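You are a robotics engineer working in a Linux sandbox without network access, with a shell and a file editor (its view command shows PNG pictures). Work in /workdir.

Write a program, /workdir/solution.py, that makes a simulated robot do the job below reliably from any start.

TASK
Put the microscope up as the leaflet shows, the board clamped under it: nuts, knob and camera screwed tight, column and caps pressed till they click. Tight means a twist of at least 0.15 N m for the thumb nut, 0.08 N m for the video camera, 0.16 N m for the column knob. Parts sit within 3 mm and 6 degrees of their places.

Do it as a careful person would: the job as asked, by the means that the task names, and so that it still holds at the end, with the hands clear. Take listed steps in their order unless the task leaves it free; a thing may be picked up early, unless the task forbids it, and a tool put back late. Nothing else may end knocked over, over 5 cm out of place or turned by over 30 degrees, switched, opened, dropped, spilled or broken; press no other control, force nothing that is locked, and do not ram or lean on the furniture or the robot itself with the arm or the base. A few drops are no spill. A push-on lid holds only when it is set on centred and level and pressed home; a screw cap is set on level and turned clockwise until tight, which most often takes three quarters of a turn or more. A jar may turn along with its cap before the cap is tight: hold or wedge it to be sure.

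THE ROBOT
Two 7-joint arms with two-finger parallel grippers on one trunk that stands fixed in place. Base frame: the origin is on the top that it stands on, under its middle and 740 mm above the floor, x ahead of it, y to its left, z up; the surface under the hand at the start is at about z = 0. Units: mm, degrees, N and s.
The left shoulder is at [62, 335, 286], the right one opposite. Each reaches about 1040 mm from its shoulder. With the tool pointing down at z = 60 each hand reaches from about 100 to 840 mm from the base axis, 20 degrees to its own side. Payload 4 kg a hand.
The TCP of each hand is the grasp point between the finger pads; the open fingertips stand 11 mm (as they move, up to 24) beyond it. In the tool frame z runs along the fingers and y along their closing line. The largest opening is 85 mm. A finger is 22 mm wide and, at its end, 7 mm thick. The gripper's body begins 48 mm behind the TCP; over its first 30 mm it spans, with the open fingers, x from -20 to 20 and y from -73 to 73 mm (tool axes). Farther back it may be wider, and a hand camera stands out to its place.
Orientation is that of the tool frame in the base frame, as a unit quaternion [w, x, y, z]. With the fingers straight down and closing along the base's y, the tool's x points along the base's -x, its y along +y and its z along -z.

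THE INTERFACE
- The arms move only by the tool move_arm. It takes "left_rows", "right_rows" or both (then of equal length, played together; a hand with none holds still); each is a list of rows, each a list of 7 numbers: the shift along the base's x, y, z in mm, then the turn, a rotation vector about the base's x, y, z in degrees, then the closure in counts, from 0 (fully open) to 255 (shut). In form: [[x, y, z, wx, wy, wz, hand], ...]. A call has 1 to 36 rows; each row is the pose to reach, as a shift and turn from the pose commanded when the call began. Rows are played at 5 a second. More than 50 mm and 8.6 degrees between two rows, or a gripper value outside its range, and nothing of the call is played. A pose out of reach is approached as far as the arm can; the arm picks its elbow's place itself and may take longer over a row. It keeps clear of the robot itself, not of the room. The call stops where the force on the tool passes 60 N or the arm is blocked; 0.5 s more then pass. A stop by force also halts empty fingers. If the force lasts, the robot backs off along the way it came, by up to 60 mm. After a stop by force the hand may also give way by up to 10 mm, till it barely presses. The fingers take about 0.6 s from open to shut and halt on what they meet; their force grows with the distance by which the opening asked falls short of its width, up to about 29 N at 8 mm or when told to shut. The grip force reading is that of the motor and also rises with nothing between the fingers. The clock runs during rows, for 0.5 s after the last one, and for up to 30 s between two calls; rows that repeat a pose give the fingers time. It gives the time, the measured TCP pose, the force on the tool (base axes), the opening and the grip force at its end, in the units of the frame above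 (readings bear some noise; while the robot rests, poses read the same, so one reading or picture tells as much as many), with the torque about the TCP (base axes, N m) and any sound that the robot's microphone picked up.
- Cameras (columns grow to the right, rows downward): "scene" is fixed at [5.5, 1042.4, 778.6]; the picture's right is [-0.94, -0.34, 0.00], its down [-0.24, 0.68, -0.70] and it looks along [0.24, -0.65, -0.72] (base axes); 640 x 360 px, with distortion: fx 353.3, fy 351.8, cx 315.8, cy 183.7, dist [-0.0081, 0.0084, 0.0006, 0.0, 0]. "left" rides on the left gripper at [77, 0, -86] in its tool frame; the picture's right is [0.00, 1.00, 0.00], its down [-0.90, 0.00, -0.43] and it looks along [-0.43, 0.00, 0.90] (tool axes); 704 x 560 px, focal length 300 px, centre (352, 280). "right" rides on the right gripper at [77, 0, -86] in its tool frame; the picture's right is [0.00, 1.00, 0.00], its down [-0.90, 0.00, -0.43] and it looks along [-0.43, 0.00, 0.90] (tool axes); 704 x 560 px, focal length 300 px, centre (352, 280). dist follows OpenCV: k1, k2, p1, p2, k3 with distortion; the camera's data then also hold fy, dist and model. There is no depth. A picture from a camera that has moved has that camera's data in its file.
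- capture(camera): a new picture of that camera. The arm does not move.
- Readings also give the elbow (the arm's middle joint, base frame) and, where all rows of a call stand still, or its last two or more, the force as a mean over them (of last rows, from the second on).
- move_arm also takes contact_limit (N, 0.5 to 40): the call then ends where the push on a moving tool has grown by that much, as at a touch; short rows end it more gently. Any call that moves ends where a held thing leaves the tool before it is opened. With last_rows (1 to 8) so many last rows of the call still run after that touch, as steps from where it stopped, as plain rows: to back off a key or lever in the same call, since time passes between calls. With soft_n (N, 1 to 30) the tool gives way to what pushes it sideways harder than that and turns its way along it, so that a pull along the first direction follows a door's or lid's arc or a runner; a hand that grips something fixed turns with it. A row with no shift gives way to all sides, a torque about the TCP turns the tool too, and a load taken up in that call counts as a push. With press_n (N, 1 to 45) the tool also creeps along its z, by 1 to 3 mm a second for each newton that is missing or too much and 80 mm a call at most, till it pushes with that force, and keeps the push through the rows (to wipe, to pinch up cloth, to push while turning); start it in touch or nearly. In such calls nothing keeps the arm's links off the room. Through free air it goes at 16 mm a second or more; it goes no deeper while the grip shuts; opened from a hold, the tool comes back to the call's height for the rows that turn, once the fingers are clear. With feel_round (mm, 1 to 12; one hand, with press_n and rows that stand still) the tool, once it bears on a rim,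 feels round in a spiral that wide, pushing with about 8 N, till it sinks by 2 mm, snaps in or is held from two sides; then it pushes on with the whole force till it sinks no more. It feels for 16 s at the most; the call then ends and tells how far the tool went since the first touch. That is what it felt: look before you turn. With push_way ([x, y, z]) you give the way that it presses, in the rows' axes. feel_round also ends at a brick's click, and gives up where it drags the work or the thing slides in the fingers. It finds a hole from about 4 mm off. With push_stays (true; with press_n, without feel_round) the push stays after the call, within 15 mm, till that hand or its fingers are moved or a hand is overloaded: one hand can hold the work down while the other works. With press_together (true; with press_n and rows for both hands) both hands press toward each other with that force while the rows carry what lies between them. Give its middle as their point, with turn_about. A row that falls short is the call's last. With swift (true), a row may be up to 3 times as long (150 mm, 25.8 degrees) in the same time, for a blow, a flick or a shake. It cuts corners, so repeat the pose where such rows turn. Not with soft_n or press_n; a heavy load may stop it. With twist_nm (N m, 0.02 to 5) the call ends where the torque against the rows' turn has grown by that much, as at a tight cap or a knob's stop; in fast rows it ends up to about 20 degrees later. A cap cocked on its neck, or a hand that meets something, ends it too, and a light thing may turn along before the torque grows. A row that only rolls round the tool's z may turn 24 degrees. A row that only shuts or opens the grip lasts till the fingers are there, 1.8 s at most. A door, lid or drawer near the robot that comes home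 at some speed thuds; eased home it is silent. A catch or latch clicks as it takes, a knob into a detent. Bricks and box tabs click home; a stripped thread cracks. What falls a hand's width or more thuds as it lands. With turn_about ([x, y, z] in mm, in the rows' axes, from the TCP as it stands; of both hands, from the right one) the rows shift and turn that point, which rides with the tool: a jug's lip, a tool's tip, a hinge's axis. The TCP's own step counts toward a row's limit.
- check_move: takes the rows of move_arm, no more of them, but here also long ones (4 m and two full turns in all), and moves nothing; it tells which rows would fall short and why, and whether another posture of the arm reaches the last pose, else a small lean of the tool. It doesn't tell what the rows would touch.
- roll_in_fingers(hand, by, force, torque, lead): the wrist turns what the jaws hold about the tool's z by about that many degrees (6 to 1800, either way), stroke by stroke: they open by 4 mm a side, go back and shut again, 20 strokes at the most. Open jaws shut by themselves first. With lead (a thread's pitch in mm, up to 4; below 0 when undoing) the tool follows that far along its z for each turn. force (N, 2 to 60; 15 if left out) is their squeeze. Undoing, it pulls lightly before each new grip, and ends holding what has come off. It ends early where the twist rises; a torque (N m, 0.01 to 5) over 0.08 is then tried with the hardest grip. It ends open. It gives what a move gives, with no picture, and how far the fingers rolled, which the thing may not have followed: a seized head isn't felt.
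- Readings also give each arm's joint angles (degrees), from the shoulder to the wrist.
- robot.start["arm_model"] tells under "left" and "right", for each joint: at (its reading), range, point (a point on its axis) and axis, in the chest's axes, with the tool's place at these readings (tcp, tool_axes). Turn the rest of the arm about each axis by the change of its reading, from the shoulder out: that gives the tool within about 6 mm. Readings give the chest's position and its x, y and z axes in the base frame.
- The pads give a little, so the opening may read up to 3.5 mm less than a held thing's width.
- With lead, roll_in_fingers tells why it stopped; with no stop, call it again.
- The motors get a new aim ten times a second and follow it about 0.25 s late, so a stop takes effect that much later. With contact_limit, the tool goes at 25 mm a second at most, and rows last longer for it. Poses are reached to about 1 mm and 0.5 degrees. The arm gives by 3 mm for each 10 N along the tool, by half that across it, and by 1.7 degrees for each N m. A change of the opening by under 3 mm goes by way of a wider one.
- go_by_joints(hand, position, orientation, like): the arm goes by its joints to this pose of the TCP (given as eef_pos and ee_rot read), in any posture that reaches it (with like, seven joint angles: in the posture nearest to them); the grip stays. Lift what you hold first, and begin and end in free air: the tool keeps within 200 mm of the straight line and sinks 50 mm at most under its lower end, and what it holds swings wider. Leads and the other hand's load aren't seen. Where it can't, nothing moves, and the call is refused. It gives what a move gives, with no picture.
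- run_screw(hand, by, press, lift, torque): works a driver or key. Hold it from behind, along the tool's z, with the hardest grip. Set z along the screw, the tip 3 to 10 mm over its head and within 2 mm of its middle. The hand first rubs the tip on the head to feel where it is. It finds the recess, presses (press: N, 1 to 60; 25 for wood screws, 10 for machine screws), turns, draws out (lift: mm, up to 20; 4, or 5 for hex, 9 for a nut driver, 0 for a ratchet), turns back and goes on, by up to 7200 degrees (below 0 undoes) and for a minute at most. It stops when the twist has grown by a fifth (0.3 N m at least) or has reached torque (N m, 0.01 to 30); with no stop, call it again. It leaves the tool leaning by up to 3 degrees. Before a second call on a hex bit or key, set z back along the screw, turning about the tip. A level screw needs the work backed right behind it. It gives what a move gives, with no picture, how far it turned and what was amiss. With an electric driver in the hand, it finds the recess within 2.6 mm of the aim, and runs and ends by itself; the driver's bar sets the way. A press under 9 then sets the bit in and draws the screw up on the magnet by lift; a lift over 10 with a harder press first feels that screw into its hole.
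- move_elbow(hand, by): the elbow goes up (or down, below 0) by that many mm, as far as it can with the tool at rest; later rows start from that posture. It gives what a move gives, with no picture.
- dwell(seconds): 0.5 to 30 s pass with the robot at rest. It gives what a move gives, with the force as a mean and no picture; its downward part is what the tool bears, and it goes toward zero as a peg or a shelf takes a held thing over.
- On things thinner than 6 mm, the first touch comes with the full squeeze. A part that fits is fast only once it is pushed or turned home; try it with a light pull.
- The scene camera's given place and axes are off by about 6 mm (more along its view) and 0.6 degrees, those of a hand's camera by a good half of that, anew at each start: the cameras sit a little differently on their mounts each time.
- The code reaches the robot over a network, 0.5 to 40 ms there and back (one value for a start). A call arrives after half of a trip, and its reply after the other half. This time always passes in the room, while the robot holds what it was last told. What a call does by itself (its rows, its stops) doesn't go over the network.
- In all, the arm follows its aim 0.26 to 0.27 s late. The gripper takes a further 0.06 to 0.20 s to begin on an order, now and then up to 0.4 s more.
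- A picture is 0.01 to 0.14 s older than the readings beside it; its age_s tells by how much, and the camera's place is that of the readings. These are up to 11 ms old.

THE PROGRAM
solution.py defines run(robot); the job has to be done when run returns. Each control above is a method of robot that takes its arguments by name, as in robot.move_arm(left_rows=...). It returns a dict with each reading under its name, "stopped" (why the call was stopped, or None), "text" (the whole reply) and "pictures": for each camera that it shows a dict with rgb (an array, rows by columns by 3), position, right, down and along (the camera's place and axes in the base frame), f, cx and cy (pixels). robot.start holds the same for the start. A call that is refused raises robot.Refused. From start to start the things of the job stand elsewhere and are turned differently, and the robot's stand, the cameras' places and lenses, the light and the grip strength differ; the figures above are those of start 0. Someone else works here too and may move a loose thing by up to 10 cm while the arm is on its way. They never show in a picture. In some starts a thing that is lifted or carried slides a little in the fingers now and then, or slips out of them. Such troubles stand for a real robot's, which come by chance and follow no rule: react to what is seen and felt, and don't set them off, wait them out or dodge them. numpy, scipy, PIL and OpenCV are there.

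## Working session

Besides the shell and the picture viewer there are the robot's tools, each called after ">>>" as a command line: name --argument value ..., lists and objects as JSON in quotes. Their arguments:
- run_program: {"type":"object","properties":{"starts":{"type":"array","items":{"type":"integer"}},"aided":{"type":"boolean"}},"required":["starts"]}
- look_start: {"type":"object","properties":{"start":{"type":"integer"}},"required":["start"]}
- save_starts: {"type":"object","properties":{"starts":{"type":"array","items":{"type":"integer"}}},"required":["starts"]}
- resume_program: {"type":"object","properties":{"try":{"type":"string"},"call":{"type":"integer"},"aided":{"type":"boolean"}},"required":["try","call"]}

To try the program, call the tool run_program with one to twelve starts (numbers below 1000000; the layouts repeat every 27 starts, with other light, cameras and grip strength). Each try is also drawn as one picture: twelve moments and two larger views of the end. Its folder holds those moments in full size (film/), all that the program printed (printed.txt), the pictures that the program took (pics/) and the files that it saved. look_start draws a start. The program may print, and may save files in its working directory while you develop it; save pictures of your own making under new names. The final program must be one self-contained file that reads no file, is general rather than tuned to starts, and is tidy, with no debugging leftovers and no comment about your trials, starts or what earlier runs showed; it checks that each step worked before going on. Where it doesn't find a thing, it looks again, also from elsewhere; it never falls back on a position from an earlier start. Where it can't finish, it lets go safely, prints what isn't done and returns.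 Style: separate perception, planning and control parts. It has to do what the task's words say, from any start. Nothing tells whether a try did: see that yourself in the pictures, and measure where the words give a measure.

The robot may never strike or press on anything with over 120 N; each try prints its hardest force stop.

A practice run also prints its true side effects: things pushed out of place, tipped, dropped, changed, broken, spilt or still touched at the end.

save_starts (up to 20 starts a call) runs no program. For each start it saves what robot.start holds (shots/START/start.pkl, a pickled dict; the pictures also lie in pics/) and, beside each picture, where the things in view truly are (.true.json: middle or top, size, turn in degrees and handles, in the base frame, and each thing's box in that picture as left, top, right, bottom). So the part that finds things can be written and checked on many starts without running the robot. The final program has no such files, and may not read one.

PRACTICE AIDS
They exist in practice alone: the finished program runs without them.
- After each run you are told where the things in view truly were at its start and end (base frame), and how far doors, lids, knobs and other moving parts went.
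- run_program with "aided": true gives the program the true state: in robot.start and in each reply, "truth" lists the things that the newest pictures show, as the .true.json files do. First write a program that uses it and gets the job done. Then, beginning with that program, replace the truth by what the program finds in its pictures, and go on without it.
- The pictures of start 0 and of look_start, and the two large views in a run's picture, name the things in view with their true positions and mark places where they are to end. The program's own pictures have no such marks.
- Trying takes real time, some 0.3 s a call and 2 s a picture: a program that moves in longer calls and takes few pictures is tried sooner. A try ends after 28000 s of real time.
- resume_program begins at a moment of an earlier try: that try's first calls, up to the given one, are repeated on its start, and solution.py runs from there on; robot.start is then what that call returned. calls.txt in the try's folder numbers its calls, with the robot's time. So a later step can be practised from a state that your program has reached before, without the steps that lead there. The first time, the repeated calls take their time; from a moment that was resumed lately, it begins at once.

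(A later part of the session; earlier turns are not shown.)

```bash
cd /workdir && cat src/15_arm.py src/30_routes.py
```

```text
# ======================================================================================
# The robot's build
# ======================================================================================

HANDS = ("left", "right")
SIDE = {"left": 1.0, "right": -1.0}
OTHER = {"left": "right", "right": "left"}
SHOULDER = {hand: np.array([60.0, 330.0 * SIDE[hand], 285.9]) for hand in HANDS}
UPPER_ARM, FOREARM, WRIST_TO_TCP, ARM_RADIUS = 420.8, 314.4, 309.5, 56.0
JOINT_LOW = np.array([-175.0, -126.0, -175.0, 2.0, -175.0, -117.0, -175.0])
JOINT_HIGH = np.array([175.0, 126.0, 175.0, 145.0, 175.0, 117.0, 175.0])
WIDE_OPEN = 85.2
PAD_WIDTH, PAD_LENGTH, PAD_THICKNESS = 22.0, 38.0, 7.5
DOWN = np.diag([-1.0, 1.0, -1.0, 1.0])


def fingertip(opening):
    """How far the fingertips stand beyond the TCP; they swing forward as they close."""
    return np.sqrt(57.15 ** 2 - (opening / 2 - 4.8) ** 2) - 32.6


def chain(hand, joints):
    """The elbow, the wrist and the tool's pose for each row of joint angles."""
    q, side = np.asarray(joints, float).T, SIDE[hand]
    elbow = (shift(*SHOULDER[hand]) @ spin(-side * q[0]) @ spin(q[1], 1)
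             @ shift(0, 11.6 * side, UPPER_ARM))
    wrist = elbow @ spin(side * q[2]) @ spin(q[3], 1) @ shift(0, -12.9 * side, FOREARM)
    tool = wrist @ spin(side * q[4]) @ spin(q[5], 1) @ spin(side * q[6] + 180)
    return elbow[..., :3, 3], wrist[..., :3, 3], tool @ shift(z=WRIST_TO_TCP)


def posture(hand, tools, flipped=False):
    """The joint angles, elbow up, that reach each tool pose; limits aren't heeded.

    A flipped wrist bends backward. It can't be flipped while the hand holds something."""
    side = SIDE[hand]
    wrist = tools[..., :3, 3] - tools[..., :3, 2] * WRIST_TO_TCP - SHOULDER[hand]
    cosine = (length(wrist) ** 2 - UPPER_ARM ** 2 - FOREARM ** 2) / (2 * UPPER_ARM * FOREARM)
    bend = np.arccos(np.clip(cosine, -1.0, 1.0))
    lean = (np.arctan2(length(wrist[..., :2]), wrist[..., 2])
            - np.arctan2(FOREARM * np.sin(bend), UPPER_ARM + FOREARM * np.cos(bend)))
    swing, lean, bend = heading(wrist), np.degrees(lean), np.degrees(bend)
    rest = spin(-lean - bend, 1) @ spin(-swing) @ tools @ spin(180)
    sign = -1 if flipped else 1
    twist = heading(sign * rest[..., :2, 2])
    pitch = sign * np.degrees(np.arccos(np.clip(rest[..., 2, 2], -1.0, 1.0)))
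    roll = heading(sign * rest[..., 2, :2] * (-1, 1))
    return np.stack([-side * swing, lean, 0 * lean, bend, side * twist, pitch, side * roll], -1)


def is_flipped(joints):
    return bool(joints[5] < 0)


def slack(joints):
    """How far each joint is from its nearer limit."""
    return np.minimum(joints - JOINT_LOW, JOINT_HIGH - joints)


def finger_link(start, end, width, thickness):
    """A bar between two points in the tool's y-z plane."""
    way = np.subtract(end, start)
    outline = rectangle(width, thickness)
    pose = shift(0, *start) @ spin(heading(way) - 90, 0)
    return Solid("dark", [(-thickness / 2, outline), (length(way) + thickness / 2, outline)], pose)


@lru_cache(maxsize=128)
def gripper_solids(opening):
    tip, solids = fingertip(opening), [box("dark", 40, 56, -100, -51)]
    crank = 0.6 - np.arcsin((opening / 2 - 4.8) / 57.15)
    joints = np.array([(12.7, -76.5), (opening / 2 + 8, tip - 44), (opening / 2 + 10, tip - 30),
                       (opening / 2 + 26, tip - 51), (30.6, -82.5),
                       (30.6 + 31.7 * np.cos(crank), -82.5 + 31.7 * np.sin(crank))])
    for side in (1, -1):
        root, inner, pad, outer, drive, knuckle = joints * (side, 1)
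        solids += [box("dark", PAD_WIDTH, PAD_THICKNESS, tip - PAD_LENGTH, tip,
                       y=side * (opening + PAD_THICKNESS) / 2),
                   finger_link(outer, pad, 15, 13), finger_link(root, inner, 39, 13),
                   finger_link(knuckle, outer, 27, 14), finger_link(drive, knuckle, 27, 14)]
    return solids


def balls_in(solid):
    """Balls (a middle and a radius in each row) that fill a solid."""
    radius = solid.half.min()
    axes = [np.linspace(radius - half, half - radius, int(np.ceil(half / radius - 0.1)))
            for half in solid.half]
    middles = carry(solid.middle, lattice(*axes))
    return np.c_[middles, np.full(len(middles), radius + 1.0)]


@lru_cache(maxsize=128)
def hand_balls(opening):
    """The gripper, its camera and the wrist as balls in the tool frame."""
    body = [(0, 0, z, 48) for z in range(-150, -320, -32)] + [(0, 0, -116, 43), (0, 0, -310, 60)]
    camera = [(82, 0, -97, 31), (52, 0, -118, 22), (55, 22, -165, 31), (55, -22, -165, 31)]
    return np.vstack([balls_in(solid) for solid in gripper_solids(opening)] + [body, camera])


def link_middles(hand, joints):
    """Points along the upper arm and the forearm, from the shoulder on, for each row of joints."""
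    elbow, wrist, _ = chain(hand, joints)
    return np.concatenate([np.linspace(SHOULDER[hand], elbow, 8, axis=-2),
                           np.linspace(elbow, wrist, 7, axis=-2)[..., 1:-1, :]], -2)


def link_balls(hand, joints):
    middles = link_middles(hand, joints)
    return np.c_[middles, np.full(len(middles), ARM_RADIUS)]


def whole_arm_balls(hand, joints):
    """An arm from its shoulder to its open fingers as balls."""
    balls = hand_balls(round(WIDE_OPEN))
    return np.vstack([link_balls(hand, joints),
                      np.c_[carry(chain(hand, joints)[2], balls[:, :3]), balls[:, 3]]])


# ======================================================================================
# Planning
# ======================================================================================

ROOMY = 25.0                # more room than this is no better
LOOKING_HEIGHT = 345.0
ABOVE_ALL = 295.0           # nothing on the table is taller
NO_LOAD = np.zeros((0, 4))
PARKED = np.array([[swing, 0.0, 0.0, 80.0, 0.0, 100.0, 0.0] for swing in (-110, -135, -160)])


@dataclass
class Room:
    """What is known of the robot's surroundings."""
    table: Table
    things: list
    clutter: np.ndarray = field(default_factory=lambda: np.zeros((0, 3)))
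    surveyed: bool = False

    def besides(self, *things):
        return [thing for thing in self.things if thing not in things]

    def points(self, without=()):
        return np.concatenate([self.clutter] + [thing.points for thing in self.besides(*without)])


class Obstacles:
    """What one arm has to keep clear of.

    The pads are taken to stay above the floor, so that nothing lower is in their way."""

    def __init__(self, room, hand, other_joints=PARKED[0], without=(), floor=0.0):
        self.hand, self.table = hand, room.table
        self.level = 0.0 if room.surveyed else ABOVE_ALL
        self.other = whole_arm_balls(OTHER[hand], other_joints)
        points = room.points(without)
        self.all, self.above_floor = cKDTree(points), cKDTree(points[points[:, 2] > floor - 0.2])

    def room_for_balls(self, middles, radii, tree):
        """The least room round the balls of each row."""
        room = np.minimum(self.table.from_walls(middles) - radii, ROOMY)
        for group in (radii <= 12, radii > 12):
            if group.any():
                nearest = tree.query(middles[:, group], distance_upper_bound=radii[group].max() + ROOMY)[0]
                room[:, group] = np.minimum(room[:, group], nearest - radii[group])
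        return room.min(1)

    def room_for_hand(self, tools, opening, load=NO_LOAD):
        """The room round the hand. That round the pads counts more, as their place is surer."""
        balls = np.vstack([hand_balls(round(opening)), load])
        middles, radii = carry(tools, balls[:, :3]), balls[:, 3]
        pad = radii < PAD_THICKNESS * 0.7
        return np.min([3 * self.room_for_balls(middles[:, pad], radii[pad], self.above_floor) - 1.5,
                       self.room_for_balls(middles[:, ~pad], radii[~pad], self.all),
                       (middles[:, ~pad, 2] - radii[~pad]).min(1) - self.level], 0)

    def room_for_arm(self, joints, opening, load=NO_LOAD, tools=None):
        tools = chain(self.hand, joints)[2] if tools is None else tools
        links = link_middles(self.hand, joints)[:, 3:]
        bulk = np.concatenate([links, carry(tools, [(0, 0, 0), (50, 0, -100), (30, 0, -200), (0, 0, -300)])], 1)
        to_other = length(bulk[:, :, None] - self.other[:, :3]) - self.other[:, 3] - 65
        return np.min([self.room_for_hand(tools, opening, load), to_other.min((1, 2)),
                       self.room_for_balls(links, np.full(links.shape[1], ARM_RADIUS), self.all)], 0)


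def raised(hand, joints, height):
    """The posture with the tool at least that high, drawn in as far as that needs."""
    _, wrist, tool = chain(hand, joints)
    rise = max(0.0, height - tool[2, 3])
    way = wrist + rise * Z - SHOULDER[hand]
    reach = min(length(way[:2]), np.sqrt(max(720.0 ** 2 - way[2] ** 2, 1.0)))
    pull = unit(way[:2]) * reach - way[:2] if rise else (0, 0)
    return posture(hand, shift(*pull, rise) @ tool, is_flipped(joints)) if rise else joints


def tucked(joints):
    """A posture with the hand high up and close to the arm's own axis."""
    return np.array([joints[0], -22.0, 0.0, 92.0, 0.0, 104.0, joints[6]])


def folded(start, end, share):
    """A posture between two others in which a straight wrist doesn't reach far out."""
    swing = start[0] + share * (end[0] - start[0])
    return np.r_[swing, -25.0, 0.0, 130.0, (start + end)[4:] * (0.5, 0.0, 0.5)]


def plan_route(obstacles, start, end, opening, load=NO_LOAD, skipped=0):
    """Postures by which the arm gets from one to another, as low as is safe; None if it can't."""
    hand, best_room, best = obstacles.hand, 0.0, None
    over = [[raised(hand, start, height), raised(hand, end, height)]
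            for height in (130, 190, 250, 310, 370, 430)]
    detours = [[], *over]
    if start[5] * end[5] < 0:
        detours = [[up, folded(up, down, share), down] for up, down in over[2:]
                   for share in (0.5, 0.0, 1.0)] + detours
    detours += [[up, tucked(up), tucked(down), down] for up, down in over[1::2]]
    for detour in detours[skipped:]:
        stops = [start, *detour, end]
        if detour and slack(np.array(detour)).min() < min(0.0, slack(start).min()):
            continue
        joints = np.concatenate([between(a, b, 3.0) for a, b in zip(stops, stops[1:])])
        tools = chain(hand, joints)[2]
        room = obstacles.room_for_arm(joints, opening, load)
        room = np.minimum(room, tools[:, 2, 3] - 25 - obstacles.level)
        wanted = np.min([np.full(len(room), 18.0)]
                        + [room[k] - 1.5 + 0.1 * length(tools[:, :3, 3] - tools[k, :3, 3])
                           for k in (0, -1)], 0)
        if (room >= wanted).all():
            return straightened(hand, stops)
        least = room[room < wanted].min()
        if least > best_room:
            best_room, best = least, stops
    return straightened(hand, best) if best_room > 2 else None


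def straightened(hand, stops):
    """The stops after the first, with more wherever the tool would stray far from a line."""
    route = []
    for start, end in zip(stops, stops[1:]):
        if np.abs(end - start).max() > 0.05:
            track = chain(hand, np.linspace(start, end, 9))[2][:, :3, 3]
            strays = (length(track - np.linspace(track[0], track[-1], 9)).max() > 100
                      or np.abs(end - start).max() > 130 or track[:, 2].min() < track[[0, -1], 2].min() - 30)
            route += straightened(hand, [start, (start + end) / 2, end]) if strays else [end]
    return route


def survey_postures(hand, offset):
    """Postures on two rings round an arm, from which its camera sees all within its reach."""
    stops = [(265, 0, swing) for swing in np.arange(-90, 91, 45) + 45 * offset]
    stops += [(535, 12, swing) for swing in np.arange(100, -81, -20) + 20 * offset]
    tools = np.array([shift(*SHOULDER[hand][:2]) @ spin(SIDE[hand] * swing)
                      @ shift(reach, 0, LOOKING_HEIGHT) @ spin(180 - tilt, 1) @ spin(180)
                      for reach, tilt, swing in stops])
    return posture(hand, tools)
```

```bash
cd /workdir && cat src/35_grasps.py src/40_control.py
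```

```text
STAND_OFF = 70.0            # from where the hand looks at a part before it takes it
HOVER = 42.0                # how far over its goal a part is held while the hand looks at both
LEAST_ROOM = 1.2
STEEPEST = 68.0
LONGEST_STROKE = 140
FAIR, DEAR = 6.5, 20.0      # costs of one transfer
REGRASP = 2.5               # the cost of setting a part down and taking it up again
TILTS = (np.arange(0, 360, 90)[:, None] + (0, 7, 15, 25, 35, 45, 55, 65, 75, 83)).ravel()


@dataclass(eq=False)
class Berth:
    """A place out of which a part is lifted straight up, or into which it is lowered."""
    kind: Kind
    place: np.ndarray       # in the host's frame, if there is a host
    host: Thing = None
    travel: float = 3.0     # the height over the place at which part and berth first meet
    step: Step = None       # the step that is done once the part is here

    @property
    def pose(self):
        return self.host.pose @ self.place if self.host else self.place

    @property
    def thread(self):
        return self.step.thread if self.step else None

    @property
    def floor(self):
        """The height that the fingertips stay above."""
        if self.host:
            return self.pose[2, 3] + self.kind.finger_floor
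        return max(carry(self.pose, self.kind.corners)[:, 2].min() + 0.4, 1.2)

    @property
    def lie(self):
        """The row that gives the height of the part's own points over that floor."""
        return tuple((self.pose[2] - (0, 0, 0, self.floor)).round(3))


@dataclass(eq=False)
class Grasp:
    tool: np.ndarray        # in the part's frame
    width: float
    cost: float = 0.0


@dataclass
class Stance:
    """How an arm stands while the part that it holds is in a berth."""
    likeness: np.ndarray    # the part's turn against the berth
    joints: np.ndarray
    opening: float          # of the fingers as they come or leave
    cost: float
    stroke: float = 0.0     # how far the hand can turn the part clockwise from here


@dataclass
class Transfer:
    part: Thing
    hand: str
    grasp: Grasp
    take: Stance
    source: Berth
    goal: Berth
    cost: float


def tool_places(grip, tool, ups):
    """Places for a tool that is turned in one way, with its pads on a grip and above the floors.

    Each of the ups gives a point's height over one floor."""
    tip, poses = fingertip(grip.width), []
    axes = ups[:, :3] @ (grip.frame @ tool)[:3, :3]
    reach = grip.breadth / 2 - 9
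    sideways = np.r_[0, -4, 4, between([-reach], [reach], 14)[:, 0] if reach > 8 else []]
    top = max(grip.high - 12, (grip.low + grip.high) / 2)
    heights = np.r_[np.arange(top, max(grip.low, top - 60), -18), top + 4, top + 8, top + 11]
    for margin, x, z in itertools.product((0.0, 4.4), sideways, heights):
        pose = grip.frame @ shift(x, 0, z) @ tool @ shift(z=10 - tip)
        for up, along in zip(ups, axes * (1, 0, 1)):
            lowest = up @ pose @ (0, 0, tip, 1) - abs(along[0]) * PAD_WIDTH / 2
            pose, margin = pose @ shift(*along * max(0.0, margin - lowest)), 0.0
        if all(length(pose[:3, 3] - other[:3, 3]) > 1.5 for other in poses):
            poses.append(pose)
    return poses


def looseness(kind, grip, tool, ups):
    """A cost for pads that cover little of a grip or are far from the centre of gravity."""
    tip = fingertip(grip.width)
    face = lattice(np.linspace(-0.5, 0.5, 41) * grip.breadth, [0],
                   np.linspace(grip.low, grip.high, 31))
    on_pad = carry(inverse(tool) @ grip.frame, face)
    on_pad = on_pad[(np.abs(on_pad[:, 0]) < PAD_WIDTH / 2 - 1)
                    & (on_pad[:, 2] < tip - 0.5) & (on_pad[:, 2] > tip - PAD_LENGTH)]
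    if len(on_pad) < 3 or tip - on_pad[:, 2].min() < 2.5:
        return np.inf
    middle, bite = on_pad.mean(0), tip - on_pad[:, 2].min()
    lever = length(np.cross(carry(tool, middle) - kind.centre, ups[:, :3])).max()
    return 8 / bite + 3 / length(on_pad.std(0)) + (middle[0] / 6) ** 2 + (lever / 40) ** 2


@lru_cache(maxsize=32)
def grasps_for(kind, *lies):
    """The ways to hold a part that suit each of its lies, the best first."""
    ups, grasps = np.array(lies), []
    for grip, tool in itertools.product(kind.grips, spin(TILTS, 1) @ DOWN):
        axes = ups[:, :3] @ (grip.frame @ tool)[:3, :3]
        tilts = angle_between(axes, -Z)
        if tilts.max() < STEEPEST and np.abs(axes[:, 1]).max() < 0.35:
            cost = grip.cost + np.sum((tilts / 45) ** 2 + tilts / 60)
            for pose in tool_places(grip, tool, ups):
                loose = looseness(kind, grip, pose, ups)
                grasps += [Grasp(pose @ flip, grip.width, cost + loose) for flip in spin((0, 180))]
    return sorted(grasps, key=lambda grasp: grasp.cost)


@lru_cache(maxsize=4096)
def clears_its_part(kind, grasp):
    balls = hand_balls(round(grasp.width + 6))
    middles = carry(grasp.tool @ np.array([shift(z=-back) for back in (0, 10, 25)]), balls[:, :3])
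    return (kind.skin_tree.query(middles, distance_upper_bound=62)[0] - balls[:, 3]).min() > 0.8


def awkwardness(joints):
    """A cost for postures near the joints' limits or with a straight elbow or wrist."""
    near_limits = np.sum(np.maximum(0, 1 - slack(joints) / 18) ** 2, -1)
    straight_wrist = np.maximum(0, 1 - np.abs(joints[..., 5]) / 30) ** 2
    cost = 2 * near_limits + 4 * straight_wrist + np.abs(joints[..., [4, 6]]).sum(-1) / 400
    return np.where((slack(joints).min(-1) > 1) & (np.abs(joints[..., 5]) > 10), cost, np.inf)


def tightness(room):
    """A cost for having little room."""
    return np.where(room > LEAST_ROOM, 4 * np.maximum(0.0, 1 - room / 14) ** 2, np.inf)


def is_upright(pose):
    return abs(pose[2, 2]) > 0.9


def within_reach(hand, berth):
    return length((berth.pose[:3, 3] - SHOULDER[hand])[:2]) < 960


def lean_from(one, other, kind):
    """How far a part has to be tipped to get from one lie into another."""
    return angle_between((one @ kind.likenesses)[:, 2, :3], other[2, :3]).min()


class Approach:
    """Finds how one hand can come at one berth."""

    def __init__(self, room, hand, berth, part):
        self.hand, self.berth = hand, berth
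        self.obstacles = Obstacles(room, hand, without=[part], floor=berth.floor)
        self.best_stance = cache(self.best_stance)

    def room_at(self, tools, joints, opening):
        return self.obstacles.room_for_arm(joints, opening, tools=tools).min()

    def stroke_from(self, tool, joints, opening):
        """How far the hand can swing clockwise round the berth's axis."""
        angles, pose = np.arange(0, LONGEST_STROKE + 1, 10), self.berth.pose
        tools = pose @ spin(-angles) @ inverse(pose) @ tool
        track = posture(self.hand, tools, is_flipped(joints))
        fine = ((awkwardness(track) < 3.5)
                & (np.abs(np.diff(track, axis=0, prepend=track[:1])).max(1) < 25)
                & (self.obstacles.room_for_arm(track, opening, tools=tools) > LEAST_ROOM))
        return angles[max(0, np.cumprod(fine).sum() - 1)]

    def best_stance(self, grasp, flipped):
        berth, best, least = self.berth, None, np.inf
        likenesses = berth.kind.likenesses if is_upright(berth.pose) else np.eye(4)[None]
        tools = berth.pose @ likenesses @ grasp.tool
        if np.isinf(awkwardness(posture(self.hand, tools, flipped))).all():
            return None
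        costs = tightness(self.obstacles.room_for_hand(tools, grasp.width))
        if np.isinf(costs).all():
            return None
        outward = [tools @ shift(z=-back) for back in (0, 8, 20, 40, STAND_OFF)]
        upward = [shift(z=rise) @ tools for rise in np.linspace(0, berth.travel + HOVER, 5)]
        tools = np.stack(outward + upward, 1)
        joints = posture(self.hand, tools, flipped)
        awkward = awkwardness(joints).max(-1)
        for k in np.argsort(costs + awkward):
            if costs[k] + awkward[k] >= least:
                break
            way, track = tools[k], joints[k]
            shut = self.room_at(way[5:], track[5:], grasp.width)
            for spare, cost in ((8.0, 0.0), (5.0, 0.3), (3.0, 1.0)) if shut > LEAST_ROOM else ():
                opening = grasp.width + 2 * spare
                room = min(shut, self.room_at(way[:5], track[:5], opening))
                cost += awkward[k] + tightness(room)
                if cost < least:
                    stroke = (self.stroke_from(way[0], track[0], opening) if berth.thread
                              else LONGEST_STROKE)
                    cost += 2 * (LONGEST_STROKE / max(stroke, 1) - 1)
                    if stroke >= 40 and cost < least:
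                        best = Stance(likenesses[k], track[0], opening, cost, stroke)
                        least = 0.8 * cost - 0.1
                if room == shut:
                    break
        return best


class Planner:
    """Plans the transfers of one part. The hands come with a cost for using each."""

    def __init__(self, room, hands, part):
        self.room, self.hands, self.part = room, hands, part
        self.source = Berth(part.kind, part.pose)
        self.approach = cache(lambda hand, berth: Approach(room, hand, berth, part))

    def transfer(self, source, goal, budget):
        """The best way from one berth to another in a single grasp, if any is cheap enough."""
        kind, best = self.part.kind, None
        hands = [hand for hand in self.hands if within_reach(hand, source) and within_reach(hand, goal)]
        grasps = grasps_for(kind, source.lie, goal.lie)
        for grasp, hand, flipped in itertools.product(grasps, hands, (False, True)):
            cost = self.hands[hand] + grasp.cost + 1.2 * flipped
            take = (cost < budget and clears_its_part(kind, grasp)
                    and self.approach(hand, source).best_stance(grasp, flipped))
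            put = (take and cost + take.cost < budget
                   and self.approach(hand, goal).best_stance(grasp, flipped))
            if put and cost + take.cost + put.cost < budget:
                best = Transfer(self.part, hand, grasp, take, source, goal, cost + take.cost + put.cost)
                budget = 0.9 * best.cost - 0.1
        return best

    def first_of(self, count, source, goal, budget):
        """The first of so many transfers from one berth to another, with the cost of them all."""
        if count == 1:
            return self.transfer(source, goal, min(budget, DEAR))
        best = None
        for stopover in self.stopovers if self.transfer(goal, goal, DEAR) else ():
            first = self.transfer(source, stopover, min(budget - 2 * REGRASP, DEAR))
            onward = first and self.first_of(count - 1, stopover, goal, budget - first.cost - REGRASP)
            if onward:
                best = replace(first, cost=first.cost + REGRASP + onward.cost)
                budget = 0.9 * best.cost
                if best.cost < FAIR * count:
                    break
        return best

    def free_spots(self, count):
        """Places on the table with much room round them, where both hands reach if that can be."""
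        spots = lattice(np.arange(120, 620, 20.0), np.arange(-700, 900, 20.0), [0.0])
        space = cKDTree(self.room.points([self.part])[:, :2]).query(spots[:, :2])[0]
        space = np.minimum(space, self.room.table.depth_of(spots)) - self.part.kind.radius
        merit = np.minimum(space, 60.0)
        for shoulder in SHOULDER.values():
            merit -= 0.2 * np.maximum(0, np.abs(length(spots[:, :2] - shoulder[:2]) - 480) - 190)
        chosen = []
        for spot in spots[space > 8][np.argsort(-merit[space > 8])]:
            if len(chosen) < count and all(length(spot - other) > 120 for other in chosen):
                chosen.append(spot)
        return chosen

    @cached_property
    def stopovers(self):
        """Berths in which the part can be left, to be taken up anew."""
        room, kind, lie, berths = self.room, self.part.kind, self.part.pose, []
        for host in room.things if kind is LAMP else ():
            for place, yaw in itertools.product(LAMP_SOCKETS.get(host.kind, ()), (0, 180, 90, 270)):
                berth = Berth(kind, shift(*place) @ spin(yaw), host, 16.5)
                others = cKDTree(room.points([self.part, host]))
                if others.query(Thing(kind, berth.pose).points)[0].min() > 6:
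                    berths.append(berth)
        usual = kind.usual_rests[0]
        rests = sorted(kind.rests, key=lambda rest: lean_from(rest, lie, kind) if kind.found_lying
                       else lean_from(rest, usual, kind) + lean_from(rest, lie, kind) / 2)
        for rest, spot in itertools.product(rests[:1 if kind.found_lying or lie[2, 2] > 0.9 else 2],
                                            self.free_spots(3)):
            rest = min(rest @ kind.likenesses, key=lambda alike: angle_between(alike[2, :3], lie[2, :3]))
            rest = shift(*-carry(rest, kind.centre)[:2]) @ rest
            yaws = np.arange(0, 360 / (kind.symmetry if is_upright(rest) else 1), 60)
            berths += [Berth(kind, shift(*spot) @ yaw @ rest) for yaw in spin(yaws)]
        return berths


def plan_transfer(room, hands, parts, goal):
    """Which of the parts to take and where to bring it: to the goal, or else to a stopover."""
    planners, best = [Planner(room, hands, part) for part in parts], None
    for count in (1, 2, 3):
        for planner in planners:
            if count == 1 or not best or best.cost > FAIR * count:
                best = planner.first_of(count, planner.source, goal, best.cost if best else np.inf) or best
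        if best and best.cost < FAIR * (count + 1):
            break
    return best


# ======================================================================================
# Control
# ======================================================================================

TOUCH = 3.5                 # N, the push that counts as a touch
CREEP, WALK = 1.2, 4.0      # mm in a row
FEELING = 8.0               # N, the push while a part feels for its hole
SEATED = 2.0                # a part that stops within this of its place has arrived
SHUT = 255


class Trouble(Exception):
    """Something went wrong that a new try may mend."""


class Refusal(Trouble):
    """The robot wouldn't make a move."""


class NoWay(Trouble):
    """A step can't be done as things stand."""


class DeadEnd(Exception):
    """The job can't be finished."""


class Lost(Trouble):
    """A part isn't where it was thought to be."""

    def __init__(self, part, message):
        super().__init__(message)
        self.part = part


class Arm:
    """One arm and its gripper. Every motion is reckoned from the pose that was last read."""

    def __init__(self, robot, hand):
        self.robot, self.hand, self.closure = robot, hand, 0
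        self.part, self.grasp, self.clicked = None, None, False
        self.note(robot.start)

    def note(self, reply):
        read = {name: np.array(reply[f"{self.hand}_{name}"], float)
                for name in ("eef_pos", "ee_rot", "joint angles", "force", "opening")}
        self.pose = shift(*read["eef_pos"])
        self.pose[:3, :3] = Rotation.from_quat(np.roll(read["ee_rot"], -1)).as_matrix()
        self.joints, self.force = read["joint angles"], read["force"]
        self.opening = float(np.clip(read["opening"], 0, WIDE_OPEN))
        self.stopped, self.heard = reply.get("stopped") or "", str(reply.get("heard") or "")

    def call(self, control, **arguments):
        try:
            self.note(control(**arguments))
        except self.robot.Refused as refusal:
            raise Refusal(f"a move of the {self.hand} arm was refused: {refusal}") from None
        if "snap" in self.heard or "click" in self.heard or "pop" in self.heard:
            self.clicked = not self.heard.rstrip("']. ").endswith("pop")
        if self.part:
            self.part.pose = self.pose @ inverse(self.grasp.tool)
            if self.opening < 0.4 * self.grasp.width:
                part, self.part = self.part, None
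                raise Lost(part, f"the {part.kind.name} slipped out of the fingers")

    def play(self, targets, **options):
        """Moves through tool poses, one for each row."""
        targets = np.array(targets)
        rows = np.c_[targets[:, :3, 3] - self.pose[:3, 3], turn_vector(targets @ inverse(self.pose))]
        rows = [[*row, self.closure] for row in rows.round(3).tolist()]
        self.call(self.robot.move_arm, **{f"{self.hand}_rows": rows}, **options)

    def toward(self, target, share):
        """The pose that lies a share of the straight way to a target."""
        way, swing = (target - self.pose)[:3, 3], turn_vector(target @ inverse(self.pose))
        return shift(*share * way) @ turned_about(self.pose[:3, 3], share * swing) @ self.pose

    def glide(self, target, pace=20.0, **options):
        """Moves in a straight line, by about so many mm in a row."""
        distance, angle = gap(self.pose, target)
        count = int(np.clip(np.ceil(max(distance / pace, angle / 6.0)), 1, 36))
        self.play([self.toward(target, (row + 1) / count) for row in range(count)], **options)

    def rise(self, by, pace=20.0, **options):
        self.glide(shift(z=by) @ self.pose, pace, **options)

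    def settle(self, target, within=0.35):
        """Takes out what the joints' friction has left of the way to a pose."""
        for leeway in np.linspace(within, 2 * within, 8):
            if length((target - self.pose)[:3, 3] * (1, 1, 0.4)) < leeway > gap(self.pose, target)[1]:
                return
            self.play([self.toward(target, 0.65)])

    def follow(self, route):
        """Goes by the joints from posture to posture; whether it got to the last."""
        for joints in route:
            tool, start = chain(self.hand, joints)[2], self.pose
            orientation = np.roll(Rotation.from_matrix(tool[:3, :3]).as_quat(), 1)
            try:
                self.call(self.robot.go_by_joints, hand=self.hand, like=joints.tolist(),
                          position=tool[:3, 3].tolist(), orientation=orientation.tolist())
            except Refusal:
                self.glide(shift(*30 * unit(SHOULDER[self.hand] + 400 * Z - start[:3, 3])) @ start,
                           WALK, contact_limit=2 * TOUCH)
                return False
            if self.stopped:
                self.glide(self.toward(start, min(1.0, 30 / max(gap(self.pose, start)[0], 1))))
                return False
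        return True

    def swing(self, axis, angle, sink=0.0, **options):
        """Turns anticlockwise round the z axis of a frame; gives the angle that was reached."""
        start = inverse(axis) @ self.pose
        shares = np.linspace(0, 1, int(abs(angle) / 8.4) + 2)[1:]
        self.play([axis @ shift(z=-sink * share) @ spin(angle * share) @ start for share in shares],
                  **options)
        return heading((inverse(axis) @ self.pose @ inverse(start))[:3, 0])

    def press(self, force, rows=6, **options):
        self.play([self.pose] * rows, **pressing(force), **options)

    def ease(self):
        """Takes a push off, so that the hand doesn't spring forward as it opens."""
        self.press(1.0)

    def open_to(self, opening):
        self.part, self.closure = None, int(np.clip(3 * (WIDE_OPEN - opening), 0, SHUT))
        self.play([self.pose])

    def shut_on(self, width):
        """Shuts the fingers; whether they hold something of that width."""
        self.closure = SHUT
        self.play([self.pose])
        if self.opening > width + 1:
            self.play([self.pose] * 3)
        return -5.0 < self.opening - width < 2.5


def pressing(force):
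    return {"press_n": force, "push_way": [0, 0, -1]} if force else {}


class Body:
    """Both arms and the cameras, and the room that they move in. One arm works at a time."""

    def __init__(self, robot):
        self.robot = robot
        self.arms = {hand: Arm(robot, hand) for hand in HANDS}
        self.cameras = {name: Camera() for name in ("scene", *HANDS)}
        self.first_views = [self.view_of(name, picture)
                            for name, picture in robot.start["pictures"].items()]
        self.room = Room(Table(self.first_views), [Thing(ROBOT_STAND, np.eye(4))])

    def view_of(self, name, picture):
        camera = self.cameras[name]
        view = view_without_robot(picture, camera, self.arms.values(), self.arms.get(name))
        if camera.table_colour is None:
            camera.table_colour = table_colour_in([view])
        view.find_table()
        return view

    def look(self, arm):
        return self.view_of(arm.hand, self.robot.capture(camera=arm.hand)["pictures"][arm.hand])

    def obstacles(self, arm):
        return Obstacles(self.room, arm.hand, self.arms[OTHER[arm.hand]].joints, [arm.part])

    def travel(self, arm, joints):
        """Goes to a posture, by other routes if one fails; whether it got there."""
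        load, obstacles = NO_LOAD, self.obstacles(arm)
        if arm.part:
            points = carry(inverse(arm.grasp.tool), arm.part.kind.skin[0])
            load = np.insert(points[thinned(points, 12.0)], 3, 8.0, axis=1)
        for skipped in (0, 4, 8):
            route = plan_route(obstacles, arm.joints, joints, arm.opening, load, skipped)
            if route is not None and arm.follow(route):
                return True
        return False

    def go(self, arm, tool, like):
        """Brings the tool to a pose, in the posture nearest to the given one."""
        if not self.travel(arm, posture(arm.hand, tool, is_flipped(like))):
            raise Trouble(f"the {arm.hand} arm has no clear way")

    def visit(self, arm, joints):
        """Goes to a posture if there is room for it; whether it did."""
        roomy = self.obstacles(arm).room_for_arm(joints[None], WIDE_OPEN)[0] > 16
        return roomy and self.travel(arm, joints)

    def is_parked(self, arm):
        return length(chain(arm.hand, PARKED)[2][:, :3, 3] - arm.pose[:3, 3]).min() < 20

    def park(self, arm):
        if not (self.is_parked(arm) or any(self.visit(arm, joints) for joints in PARKED)):
            raise Trouble(f"the {arm.hand} arm can't get out of the way")

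    def use(self, hand):
        self.park(self.arms[OTHER[hand]])
        return self.arms[hand]

    def tolls(self):
        """The cost of using each hand."""
        return {hand: 0.5 * self.is_parked(arm) + 6.0 * (not self.cameras[hand].calibrated)
                for hand, arm in self.arms.items()}
```

```bash
cd /workdir && cat src/45_skills.py src/50_job.py src/27_track.py
```

```text
def close_in(arm, tool, width):
    """Moves the open fingers round a part and shuts them; whether they have hold of it."""
    arm.glide(tool @ shift(z=-STAND_OFF + 8))
    arm.glide(tool @ shift(z=-4), WALK, contact_limit=TOUCH)
    if not arm.stopped:
        arm.settle(tool @ shift(z=-4), 0.5)
        arm.glide(tool, CREEP, contact_limit=TOUCH)
    return gap(arm.pose, tool)[0] < 2.5 and arm.shut_on(width)


def withdraw(arm, opening):
    """Lets go and draws the fingers back along their length."""
    arm.open_to(opening)
    arm.glide(arm.pose @ shift(z=-STAND_OFF), 8.0)


def lift_out(arm, travel):
    """Lifts what the hand holds clear of its berth."""
    top = shift(z=travel + HOVER) @ arm.pose
    for _ in range(3):
        arm.glide(top, WALK, contact_limit=9.0)
        if not arm.stopped:
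            return
    raise Trouble(f"the {arm.part.kind.name} doesn't come free")


def lower_into(arm, seat, travel, feel):
    """Lowers the tool to its seat, giving way sideways. Gives the height at which it ends.

    With feel, a part that bears on a rim is rubbed round on it to find the hole."""
    def height():
        return arm.pose[2, 3] - seat[2, 3]

    arm.glide(shift(z=travel + 20) @ seat)
    arm.glide(shift(z=travel + 5) @ seat, WALK, contact_limit=TOUCH)
    if not arm.stopped:
        arm.settle(shift(z=travel + 5) @ seat)
    hanging, tries = arm.force, 8
    for level, pace in ((travel - 6, CREEP), (6, WALK), (-6, CREEP)):
        while height() > level + 2 and tries:
            give = np.clip(0.15 * (arm.force - hanging)[:2], -1, 1) * bool(arm.stopped)
            before = height()
            arm.glide(shift(*give, level - before) @ arm.pose, CREEP if arm.stopped else pace,
                      contact_limit=TOUCH)
            tries -= 1
            if arm.clicked or arm.stopped and (height() < SEATED or not feel):
                return height()
            if arm.stopped and before - height() < 1:
                on_rim = height() > max(travel - 16, travel / 2)
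                arm.press(FEELING, **{"feel_round": 4} if on_rim else {})
                arm.ease()
                if arm.clicked or height() < SEATED or before - height() < 1.5:
                    return height()
    return height()


def press_home(arm):
    """Presses harder and harder until the part clicks; whether it did."""
    for force in (16.0, 24.0, 34.0):
        if not arm.clicked:
            arm.press(force, 8)
    return arm.clicked


def start_thread(arm, axis, stroke, thread):
    """Turns a part on to its thread; whether a light pull shows that it has caught."""
    turned = arm.swing(axis, -stroke, twist_nm=thread.twist, **pressing(4.0))
    arm.ease()
    if thread.press:
        return turned < -stroke / 2
    seat = arm.pose
    arm.rise(4.0, 0.6, contact_limit=TOUCH + 1)
    caught = bool(arm.stopped)
    if caught:
        arm.glide(seat)
    return caught


def screw_down(arm, axis, tool, stance, width, thread):
    """Turns a part stroke by stroke until it is tight twice in a row; whether it got so."""
    pitch, turned, stops = thread.run / thread.turns / 360, 0.0, 0
    while stops < 2 and turned < 360 * (thread.turns + 2):
        if not arm.shut_on(width):
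            return False
        if thread.press:
            arm.press(thread.press)
        stroke = stance.stroke / (3 if stops else 1)
        turned -= arm.swing(axis, -stroke, pitch * stroke, twist_nm=thread.twist,
                            **pressing(thread.press))
        stops = stops + 1 if "torque" in arm.stopped else 0
        if arm.stopped and not stops:
            return False
        if thread.press:
            arm.ease()
        arm.open_to(stance.opening)
        start = shift(z=-min(pitch * turned, thread.run)) @ tool
        arm.swing(axis, heading((start @ inverse(arm.pose))[:3, 0]), arm.pose[2, 3] - start[2, 3])
        arm.settle(start, 0.6)
    return stops == 2


# ======================================================================================
# The job
# ======================================================================================

TRIES_PER_STEP = 8


class Scout:
    """Takes the hand cameras round the table to learn where things are."""

    def __init__(self, body):
        self.body, self.room = body, body.room
        self.phantoms = []

    def view_from(self, hand, joints):
        """A view from a posture, or None if that isn't over the table or has no room."""
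        if self.room.table.depth_of(chain(hand, joints)[2][:3, 3]) < -40:
            return None
        arm = self.body.use(hand)
        return self.body.look(arm) if self.body.visit(arm, joints) else None

    def survey(self):
        """Finds the table, the kit on it and whatever else stands there."""
        body, room, views = self.body, self.room, []
        for arm in body.arms.values():
            arm.rise(max(0.0, LOOKING_HEIGHT - arm.pose[2, 3]))
        for offset in (0.0, 0.5):
            for hand in ("right", "left"):
                for joints in survey_postures(hand, offset):
                    views += filter(None, [self.view_from(hand, joints)])
                    room.table = Table(body.first_views + views)
            things = find_kit(views, room.table)
            kinds = [thing.kind for thing in things]
            if all(kinds.count(kind) == count for kind, count in LAID_OUT.items() if kind is not LEAFLET):
                break
        for thing in things:
            room.things += [Thing(kind, thing.pose @ place)
                            for kind, place in COMES_WITH.get(thing.kind, [(thing.kind, np.eye(4))])]
        room.clutter, room.surveyed = find_clutter(views, room.table, room.things), True

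    def seek(self, kind, near, known, hands=HANDS):
        """Looks for a thing, first from near a place and then from farther and farther away."""
        stops = [(hand, joints) for hand in hands for offset in (0.0, 0.5)
                 for joints in survey_postures(hand, offset) if self.body.cameras[hand].calibrated]
        stops.sort(key=lambda stop: length((chain(*stop)[2][:3, 3] - near)[:2])
                   + 150 * self.body.is_parked(self.body.arms[stop[0]]))
        rests = kind.usual_rests + [shift(z=height) @ rest for rest in kind.rests for height in (0, 14)
                                    if kind is not FOOT]
        views = []
        for hand, joints in stops:
            view = self.view_from(hand, joints)
            views += filter(None, [view])
            if view and len(views) % 4 == 0:
                finder = Finder(views[-4:], self.room.table)
                for thing, mark in finder.find(kind, 2, known + self.phantoms, rests)[:1]:
                    if mark > CONVINCING:
                        return thing
        return None


class Job:
    """Fits the parts one by one and mends what goes wrong on the way."""

    def __init__(self, robot):
        self.body = Body(robot)
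        self.room, self.scout = self.body.room, Scout(self.body)
        self.assembly = None
        self.done = []
        self.last_seen = {}

    def carry_out(self):
        self.begin()
        for phase in PHASES:
            self.work_through(phase)

    def begin(self):
        self.scout.survey()
        feet = [thing for thing in self.room.things if thing.kind is FOOT]
        if not feet:
            raise Trouble("the foot isn't to be found")
        self.assembly = Assembly(feet[0])

    def work_through(self, steps):
        for tries_left in range(TRIES_PER_STEP * len(steps), -1, -1):
            steps = [step for step in steps if step not in self.done]
            if not steps:
                return
            if not tries_left:
                raise Trouble(f"the {steps[0].name} couldn't be fitted")
            try:
                self.advance(steps[0])
            except Trouble as trouble:
                print(f"{steps[0].name}: {trouble}")
                self.recover(trouble)
                if isinstance(trouble, NoWay):
                    steps.append(steps.pop(0))

    def advance(self, step):
        """Does a step, or at least brings its part to where the next try can do it."""
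        goal = self.assembly.berth_for(step)
        if step not in self.assembly.parts:
            transfer = plan_transfer(self.room, self.body.tolls(), self.loose(step.kind), goal)
            if not transfer:
                raise NoWay("no hand can bring the part to its place")
            self.place(self.take(transfer), transfer.goal)
        if step in self.assembly.parts:
            if step.thread:
                self.tighten(self.assembly.parts[step], goal)
            self.done.append(step)
            print(f"{step.name}: done")

    def loose(self, kind):
        """The parts of a kind that aren't fitted yet; seeks one if one is missing."""
        if sum(thing.kind is kind for thing in self.room.things) < LAID_OUT.get(kind, 1):
            near = self.last_seen.get(kind, self.assembly.foot.centre)
            self.room.things += filter(None, [self.scout.seek(kind, near, self.room.things)])
        parts = [thing for thing in self.room.besides(*self.assembly.things) if thing.kind is kind]
        if not parts:
            raise DeadEnd(f"the {kind.name} isn't to be found")
        return parts

    def take(self, transfer):
        """Picks a part up; gives the arm that holds it."""
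        part, grasp, stance = transfer.part, transfer.grasp, transfer.take
        arm, hold, expected = self.body.use(transfer.hand), stance.likeness @ grasp.tool, part.pose
        arm.open_to(WIDE_OPEN)
        self.body.go(arm, part.pose @ hold @ shift(z=-STAND_OFF), stance.joints)
        if not find_again(part, self.body.look(arm), self.room.table, self.room.besides(part)):
            raise Lost(part, "the part is no longer where it was seen")
        if max(gap(part.pose, expected)) > 8:
            raise Trouble("the part lies differently than it was seen")
        arm.open_to(stance.opening)
        if not close_in(arm, part.pose @ hold, grasp.width):
            withdraw(arm, stance.opening)
            raise Trouble("the fingers didn't get hold of the part")
        off = inverse(part.pose @ hold) @ arm.pose
        hold = hold @ shift(off[0, 3], 0, off[2, 3]) @ spin(turn_vector(off)[1], 1)
        arm.part, arm.grasp = part, Grasp(hold, grasp.width)
        lift_out(arm, transfer.source.travel)
        return arm

    def hover(self, arm, berth):
        """Holds the part over a berth and measures both. Gives the stance and the part's goal."""
        for _ in range(4):
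            approach = Approach(self.room, arm.hand, berth, arm.part)
            stance = approach.best_stance(arm.grasp, is_flipped(arm.joints))
            if not stance:
                raise Trouble("the part can't be put in its place as it is held")
            tool = berth.pose @ stance.likeness @ arm.grasp.tool
            self.body.go(arm, shift(z=berth.travel + HOVER) @ tool, stance.joints)
            view = self.body.look(arm)
            if not find_held(arm.part, view, arm.pose, arm.opening):
                print(f"the {berth.kind.name} is hard to make out in the fingers")
            arm.grasp = Grasp(inverse(arm.part.pose) @ arm.pose, arm.grasp.width)
            if berth.host in self.assembly.things and not self.assembly.measure(view, self.room):
                self.find_assembly(arm)
            elif max(gap(tool, berth.pose @ stance.likeness @ arm.grasp.tool)) < 6:
                return stance, self.assembly.exact(berth, view, self.room.things) @ stance.likeness
        raise Trouble("the part and its place can't be brought in line")

    def find_assembly(self, arm):
        foot = self.scout.seek(FOOT, self.assembly.foot.centre, [], [arm.hand])
        if not foot:
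            raise Trouble("the foot isn't to be found")
        self.assembly.move_to(foot.pose)

    def place(self, arm, berth):
        """Puts the held part into a berth, lets go and checks that it sits there."""
        part, step = arm.part, berth.step
        for _ in range(3):
            stance, goal = self.hover(arm, berth)
            if self.insert(arm, berth, stance, goal):
                break
            lift_out(arm, max(0.0, goal[2, 3] + berth.travel - part.pose[2, 3]))
        else:
            raise Trouble("the part doesn't go into its place")
        withdraw(arm, stance.opening)
        if not step:
            part.pose = goal
            return
        view = self.body.look(arm)
        self.assembly.measure(view, self.room)
        goal = self.assembly.exact(berth, view, self.room.things) @ stance.likeness
        if not sits_at(part, goal, view, self.room.besides(part)) and not (step.clicks or step.thread):
            raise Trouble("the part doesn't sit in its place")
        part.pose = berth.pose
        self.assembly.parts[step] = part

    def insert(self, arm, berth, stance, goal):
        """Lowers the held part to its goal and fastens it as far as one grasp can."""
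        arm.clicked = False
        height = lower_into(arm, goal @ arm.grasp.tool, berth.travel, feel=bool(berth.host))
        if berth.thread:
            return start_thread(arm, goal, stance.stroke, berth.thread)
        arrived = height < max(SEATED, berth.travel / 2) or not berth.host
        if arrived and berth.step and berth.step.clicks:
            arrived = press_home(arm)
        arm.ease()
        return arrived

    def tighten(self, part, berth):
        """Screws down a part that has been started on its thread."""
        transfer = Planner(self.room, self.body.tolls(), part).transfer(berth, berth, 2 * DEAR)
        if not transfer:
            raise NoWay("no hand can turn the part")
        arm, stance, width = self.body.use(transfer.hand), transfer.take, transfer.grasp.width
        hold = stance.likeness @ transfer.grasp.tool
        arm.open_to(WIDE_OPEN)
        self.body.go(arm, berth.pose @ hold @ shift(z=-STAND_OFF), stance.joints)
        view, expected = self.body.look(arm), berth.pose
        if not self.assembly.measure(view, self.room):
            self.find_assembly(arm)
            raise Trouble("the microscope wasn't where it was seen")
        if max(gap(berth.pose, expected)) > 8:
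            raise Trouble("the microscope stands differently than it was seen")
        axis = self.assembly.exact(berth, view, self.room.things)
        arm.open_to(stance.opening)
        tight = (close_in(arm, axis @ hold, width)
                 and screw_down(arm, axis, axis @ hold, stance, width, berth.thread))
        withdraw(arm, stance.opening)
        if not tight:
            raise Trouble("the part didn't get tight")
        part.pose = berth.pose @ shift(z=-berth.thread.run)

    def recover(self, trouble):
        """Gets the hands empty and the picture of the room right after a trouble."""
        if isinstance(trouble, Lost):
            self.room.things.remove(trouble.part)
            self.last_seen[trouble.part.kind] = trouble.part.centre
        for arm in self.body.arms.values():
            if arm.part:
                self.set_down(arm)
            elif arm.closure == SHUT:
                arm.rise(HOVER, WALK, contact_limit=2 * TOUCH)
                arm.open_to(WIDE_OPEN)

    def set_down(self, arm):
        """Leaves the held part at a free place."""
        planner = Planner(self.room, {}, arm.part)
        for berth in planner.stopovers:
            if planner.approach(arm.hand, berth).best_stance(arm.grasp, is_flipped(arm.joints)):
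                try:
                    return self.place(arm, berth)
                except Lost as trouble:
                    return self.recover(trouble)
        raise Trouble(f"the {arm.part.kind.name} can't be set down")

    def finish(self):
        for arm in self.body.arms.values():
            self.body.park(arm)


def run(robot):
    job = Job(robot)
    for stage in (job.carry_out, job.finish):
        try:
            stage()
        except (Trouble, DeadEnd) as trouble:
            print(f"Giving up: {trouble}.")
    missing = [step.name for phase in PHASES for step in phase if step not in job.done]
    print(f"Not done: {', '.join(missing)}." if missing else "The microscope is put up.")


IN_FINGERS = np.array([0.35, 0.3, 3.0, 1.0, 6.0, 1.0])
PLAY = np.array([1.0, 1.0, 0.15, 0.3, 0.3, 1.5])
ASKEW = np.array([1.0, 1.0, 1.0, 2.0, 2.0, 5.0])
RECOGNISED = 0.3


def likest(kind, pose, model):
    """Of the poses that look the same, the one that is nearest to a model."""
    angle, share = heading(model[:3, 0] @ pose[:3, :3]), 360 / kind.symmetry
    return pose @ spin(angle if kind.symmetry == ROUND else share * round(angle / share))


def mark_in(things, view, screens):
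    """How well one view agrees with some things, of which it may show little."""
    marks, shares = np.transpose([
        Pattern(thing, view.eye, 150, [other for other in (*things, *screens) if other is not thing])
        .match(thing.pose, view, wary=False) for thing in things])
    weights = shares * [thing.kind.radius for thing in things] + 1e-6
    return float(np.average(marks, weights=weights) * min(1.0, shares.sum() / 0.2))


def adopt_best(thing, trials, view, screens):
    """Gives a thing the pose of the best trial if that is good enough; the first is favoured."""
    marks = np.array([mark_in([trial], view, screens) for trial in trials])
    marks[1:] *= 0.88
    if marks.max() < RECOGNISED:
        return False
    thing.pose = likest(thing.kind, trials[marks.argmax()].pose, thing.pose)
    return True


def find_again(thing, view, table, others):
    """Measures a loose thing from close by, though it may have been moved. False if it is gone."""
    kind, level = thing.kind, thing.pose[2, 2] > 0.9999 and thing.kind is not SCREEN
    trials = [Thing(kind, turned_about(thing.centre, angle * Z) @ thing.pose)
              for angle in ((0, 180) if kind.symmetry == 1 else (0,))]
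    rest = shift(*-thing.pose[:2, 3]) @ thing.pose
    trials += [found for found, mark in Finder([view], table).find(kind, 1, others, [rest])
               if mark > CONVINCING and length(found.centre - thing.centre) < 140]
    for trial in trials:
        fit([trial], [view], ON_TABLE, (10, 5), screens=others)
        fit([trial], [view], ON_TABLE if level else LEANING, (3, 2), screens=others)
    return adopt_best(thing, trials, view, others)


def find_held(thing, view, tool, opening):
    """Measures how a thing sits in the fingers, in which it may have sunk or swung."""
    frame = tool @ shift(z=fingertip(opening) - 7)
    frame = frame @ spin(heading(frame[2, [2, 0]]), 1)
    slides = np.array([frame @ shift(z=-drop) @ spin(swing, 1)
                       for drop in np.arange(0, 25, 1.0) for swing in np.arange(-60, 61, 2.0)])
    poses = slides @ inverse(frame) @ thing.pose
    merits = Pattern(thing, view.eye, 100).match(poses, view, wary=False)
    best = np.argsort(-merits[0] * np.sqrt(merits[1]))[:3]
    trials = [Thing(thing.kind, pose) for pose in (thing.pose, *poses[best])]
    for trial in trials:
        fit([trial], [view], IN_FINGERS, (6, 4, 2, 2), frame)
    return adopt_best(thing, trials, view, ())


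class Assembly:
    """The foot and the parts that have been fitted to it."""

    def __init__(self, foot):
        self.foot, self.parts = foot, {}

    @property
    def things(self):
        return [self.foot, *self.parts.values()]

    def berth_for(self, step):
        host = next(thing for thing in self.things if thing.kind is step.host)
        return Berth(step.kind, step.place, host, step.travel, step)

    def move_to(self, pose):
        motion = pose @ inverse(self.foot.pose)
        for thing in self.things:
            thing.pose = motion @ thing.pose

    def measure(self, view, room):
        """Brings the pose of the whole up to date. False if the view doesn't show it."""
        others = [thing for thing in room.things if thing not in self.things]
        found = Finder([view], room.table).find(FOOT, 1, [])
        last, trials = self.foot.pose, []
        for pose in [last] + [foot.pose for foot, _ in found[:2] if max(gap(foot.pose, last)) > 4]:
            self.move_to(pose)
            fit(self.things, [view], ON_TABLE, (8, 4, 2), screens=others)
            mark = mark_in(self.things, view, others)
            trials.append((0.8 * mark if trials else mark, self.foot.pose))
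        mark, pose = max(trials, key=lambda trial: trial[0])
        self.move_to(pose if mark > RECOGNISED else last)
        return mark > RECOGNISED

    def exact(self, berth, view, screens):
        """A berth's pose as a view shows it, with the play of its host."""
        if not berth.host or berth.host is self.foot:
            return berth.pose
        family = [berth.host] + [part for step, part in self.parts.items()
                                 if step.host is berth.host.kind and step.kind is SPACER]
        copies = [replace(thing) for thing in family]
        fit(copies, [view], PLAY, (6, 3, 2), shift(z=berth.travel) @ berth.pose,
            [thing for thing in screens if thing not in family])
        return copies[0].pose @ berth.place


def sits_at(part, pose, view, screens):
    """Whether a view shows a part at a pose; the part gets the pose that is seen."""
    trials = [Thing(part.kind, start) for start in (pose, part.pose)]
    for trial in trials:
        fit([trial], [view], ASKEW, (6, 3, 2), screens=screens)
    part.pose = pose
    if not adopt_best(part, trials, view, screens):
        return False
    return length(part.centre - carry(pose, part.kind.centre)) < 2.4 and gap(part.pose, pose)[1] < 5
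```

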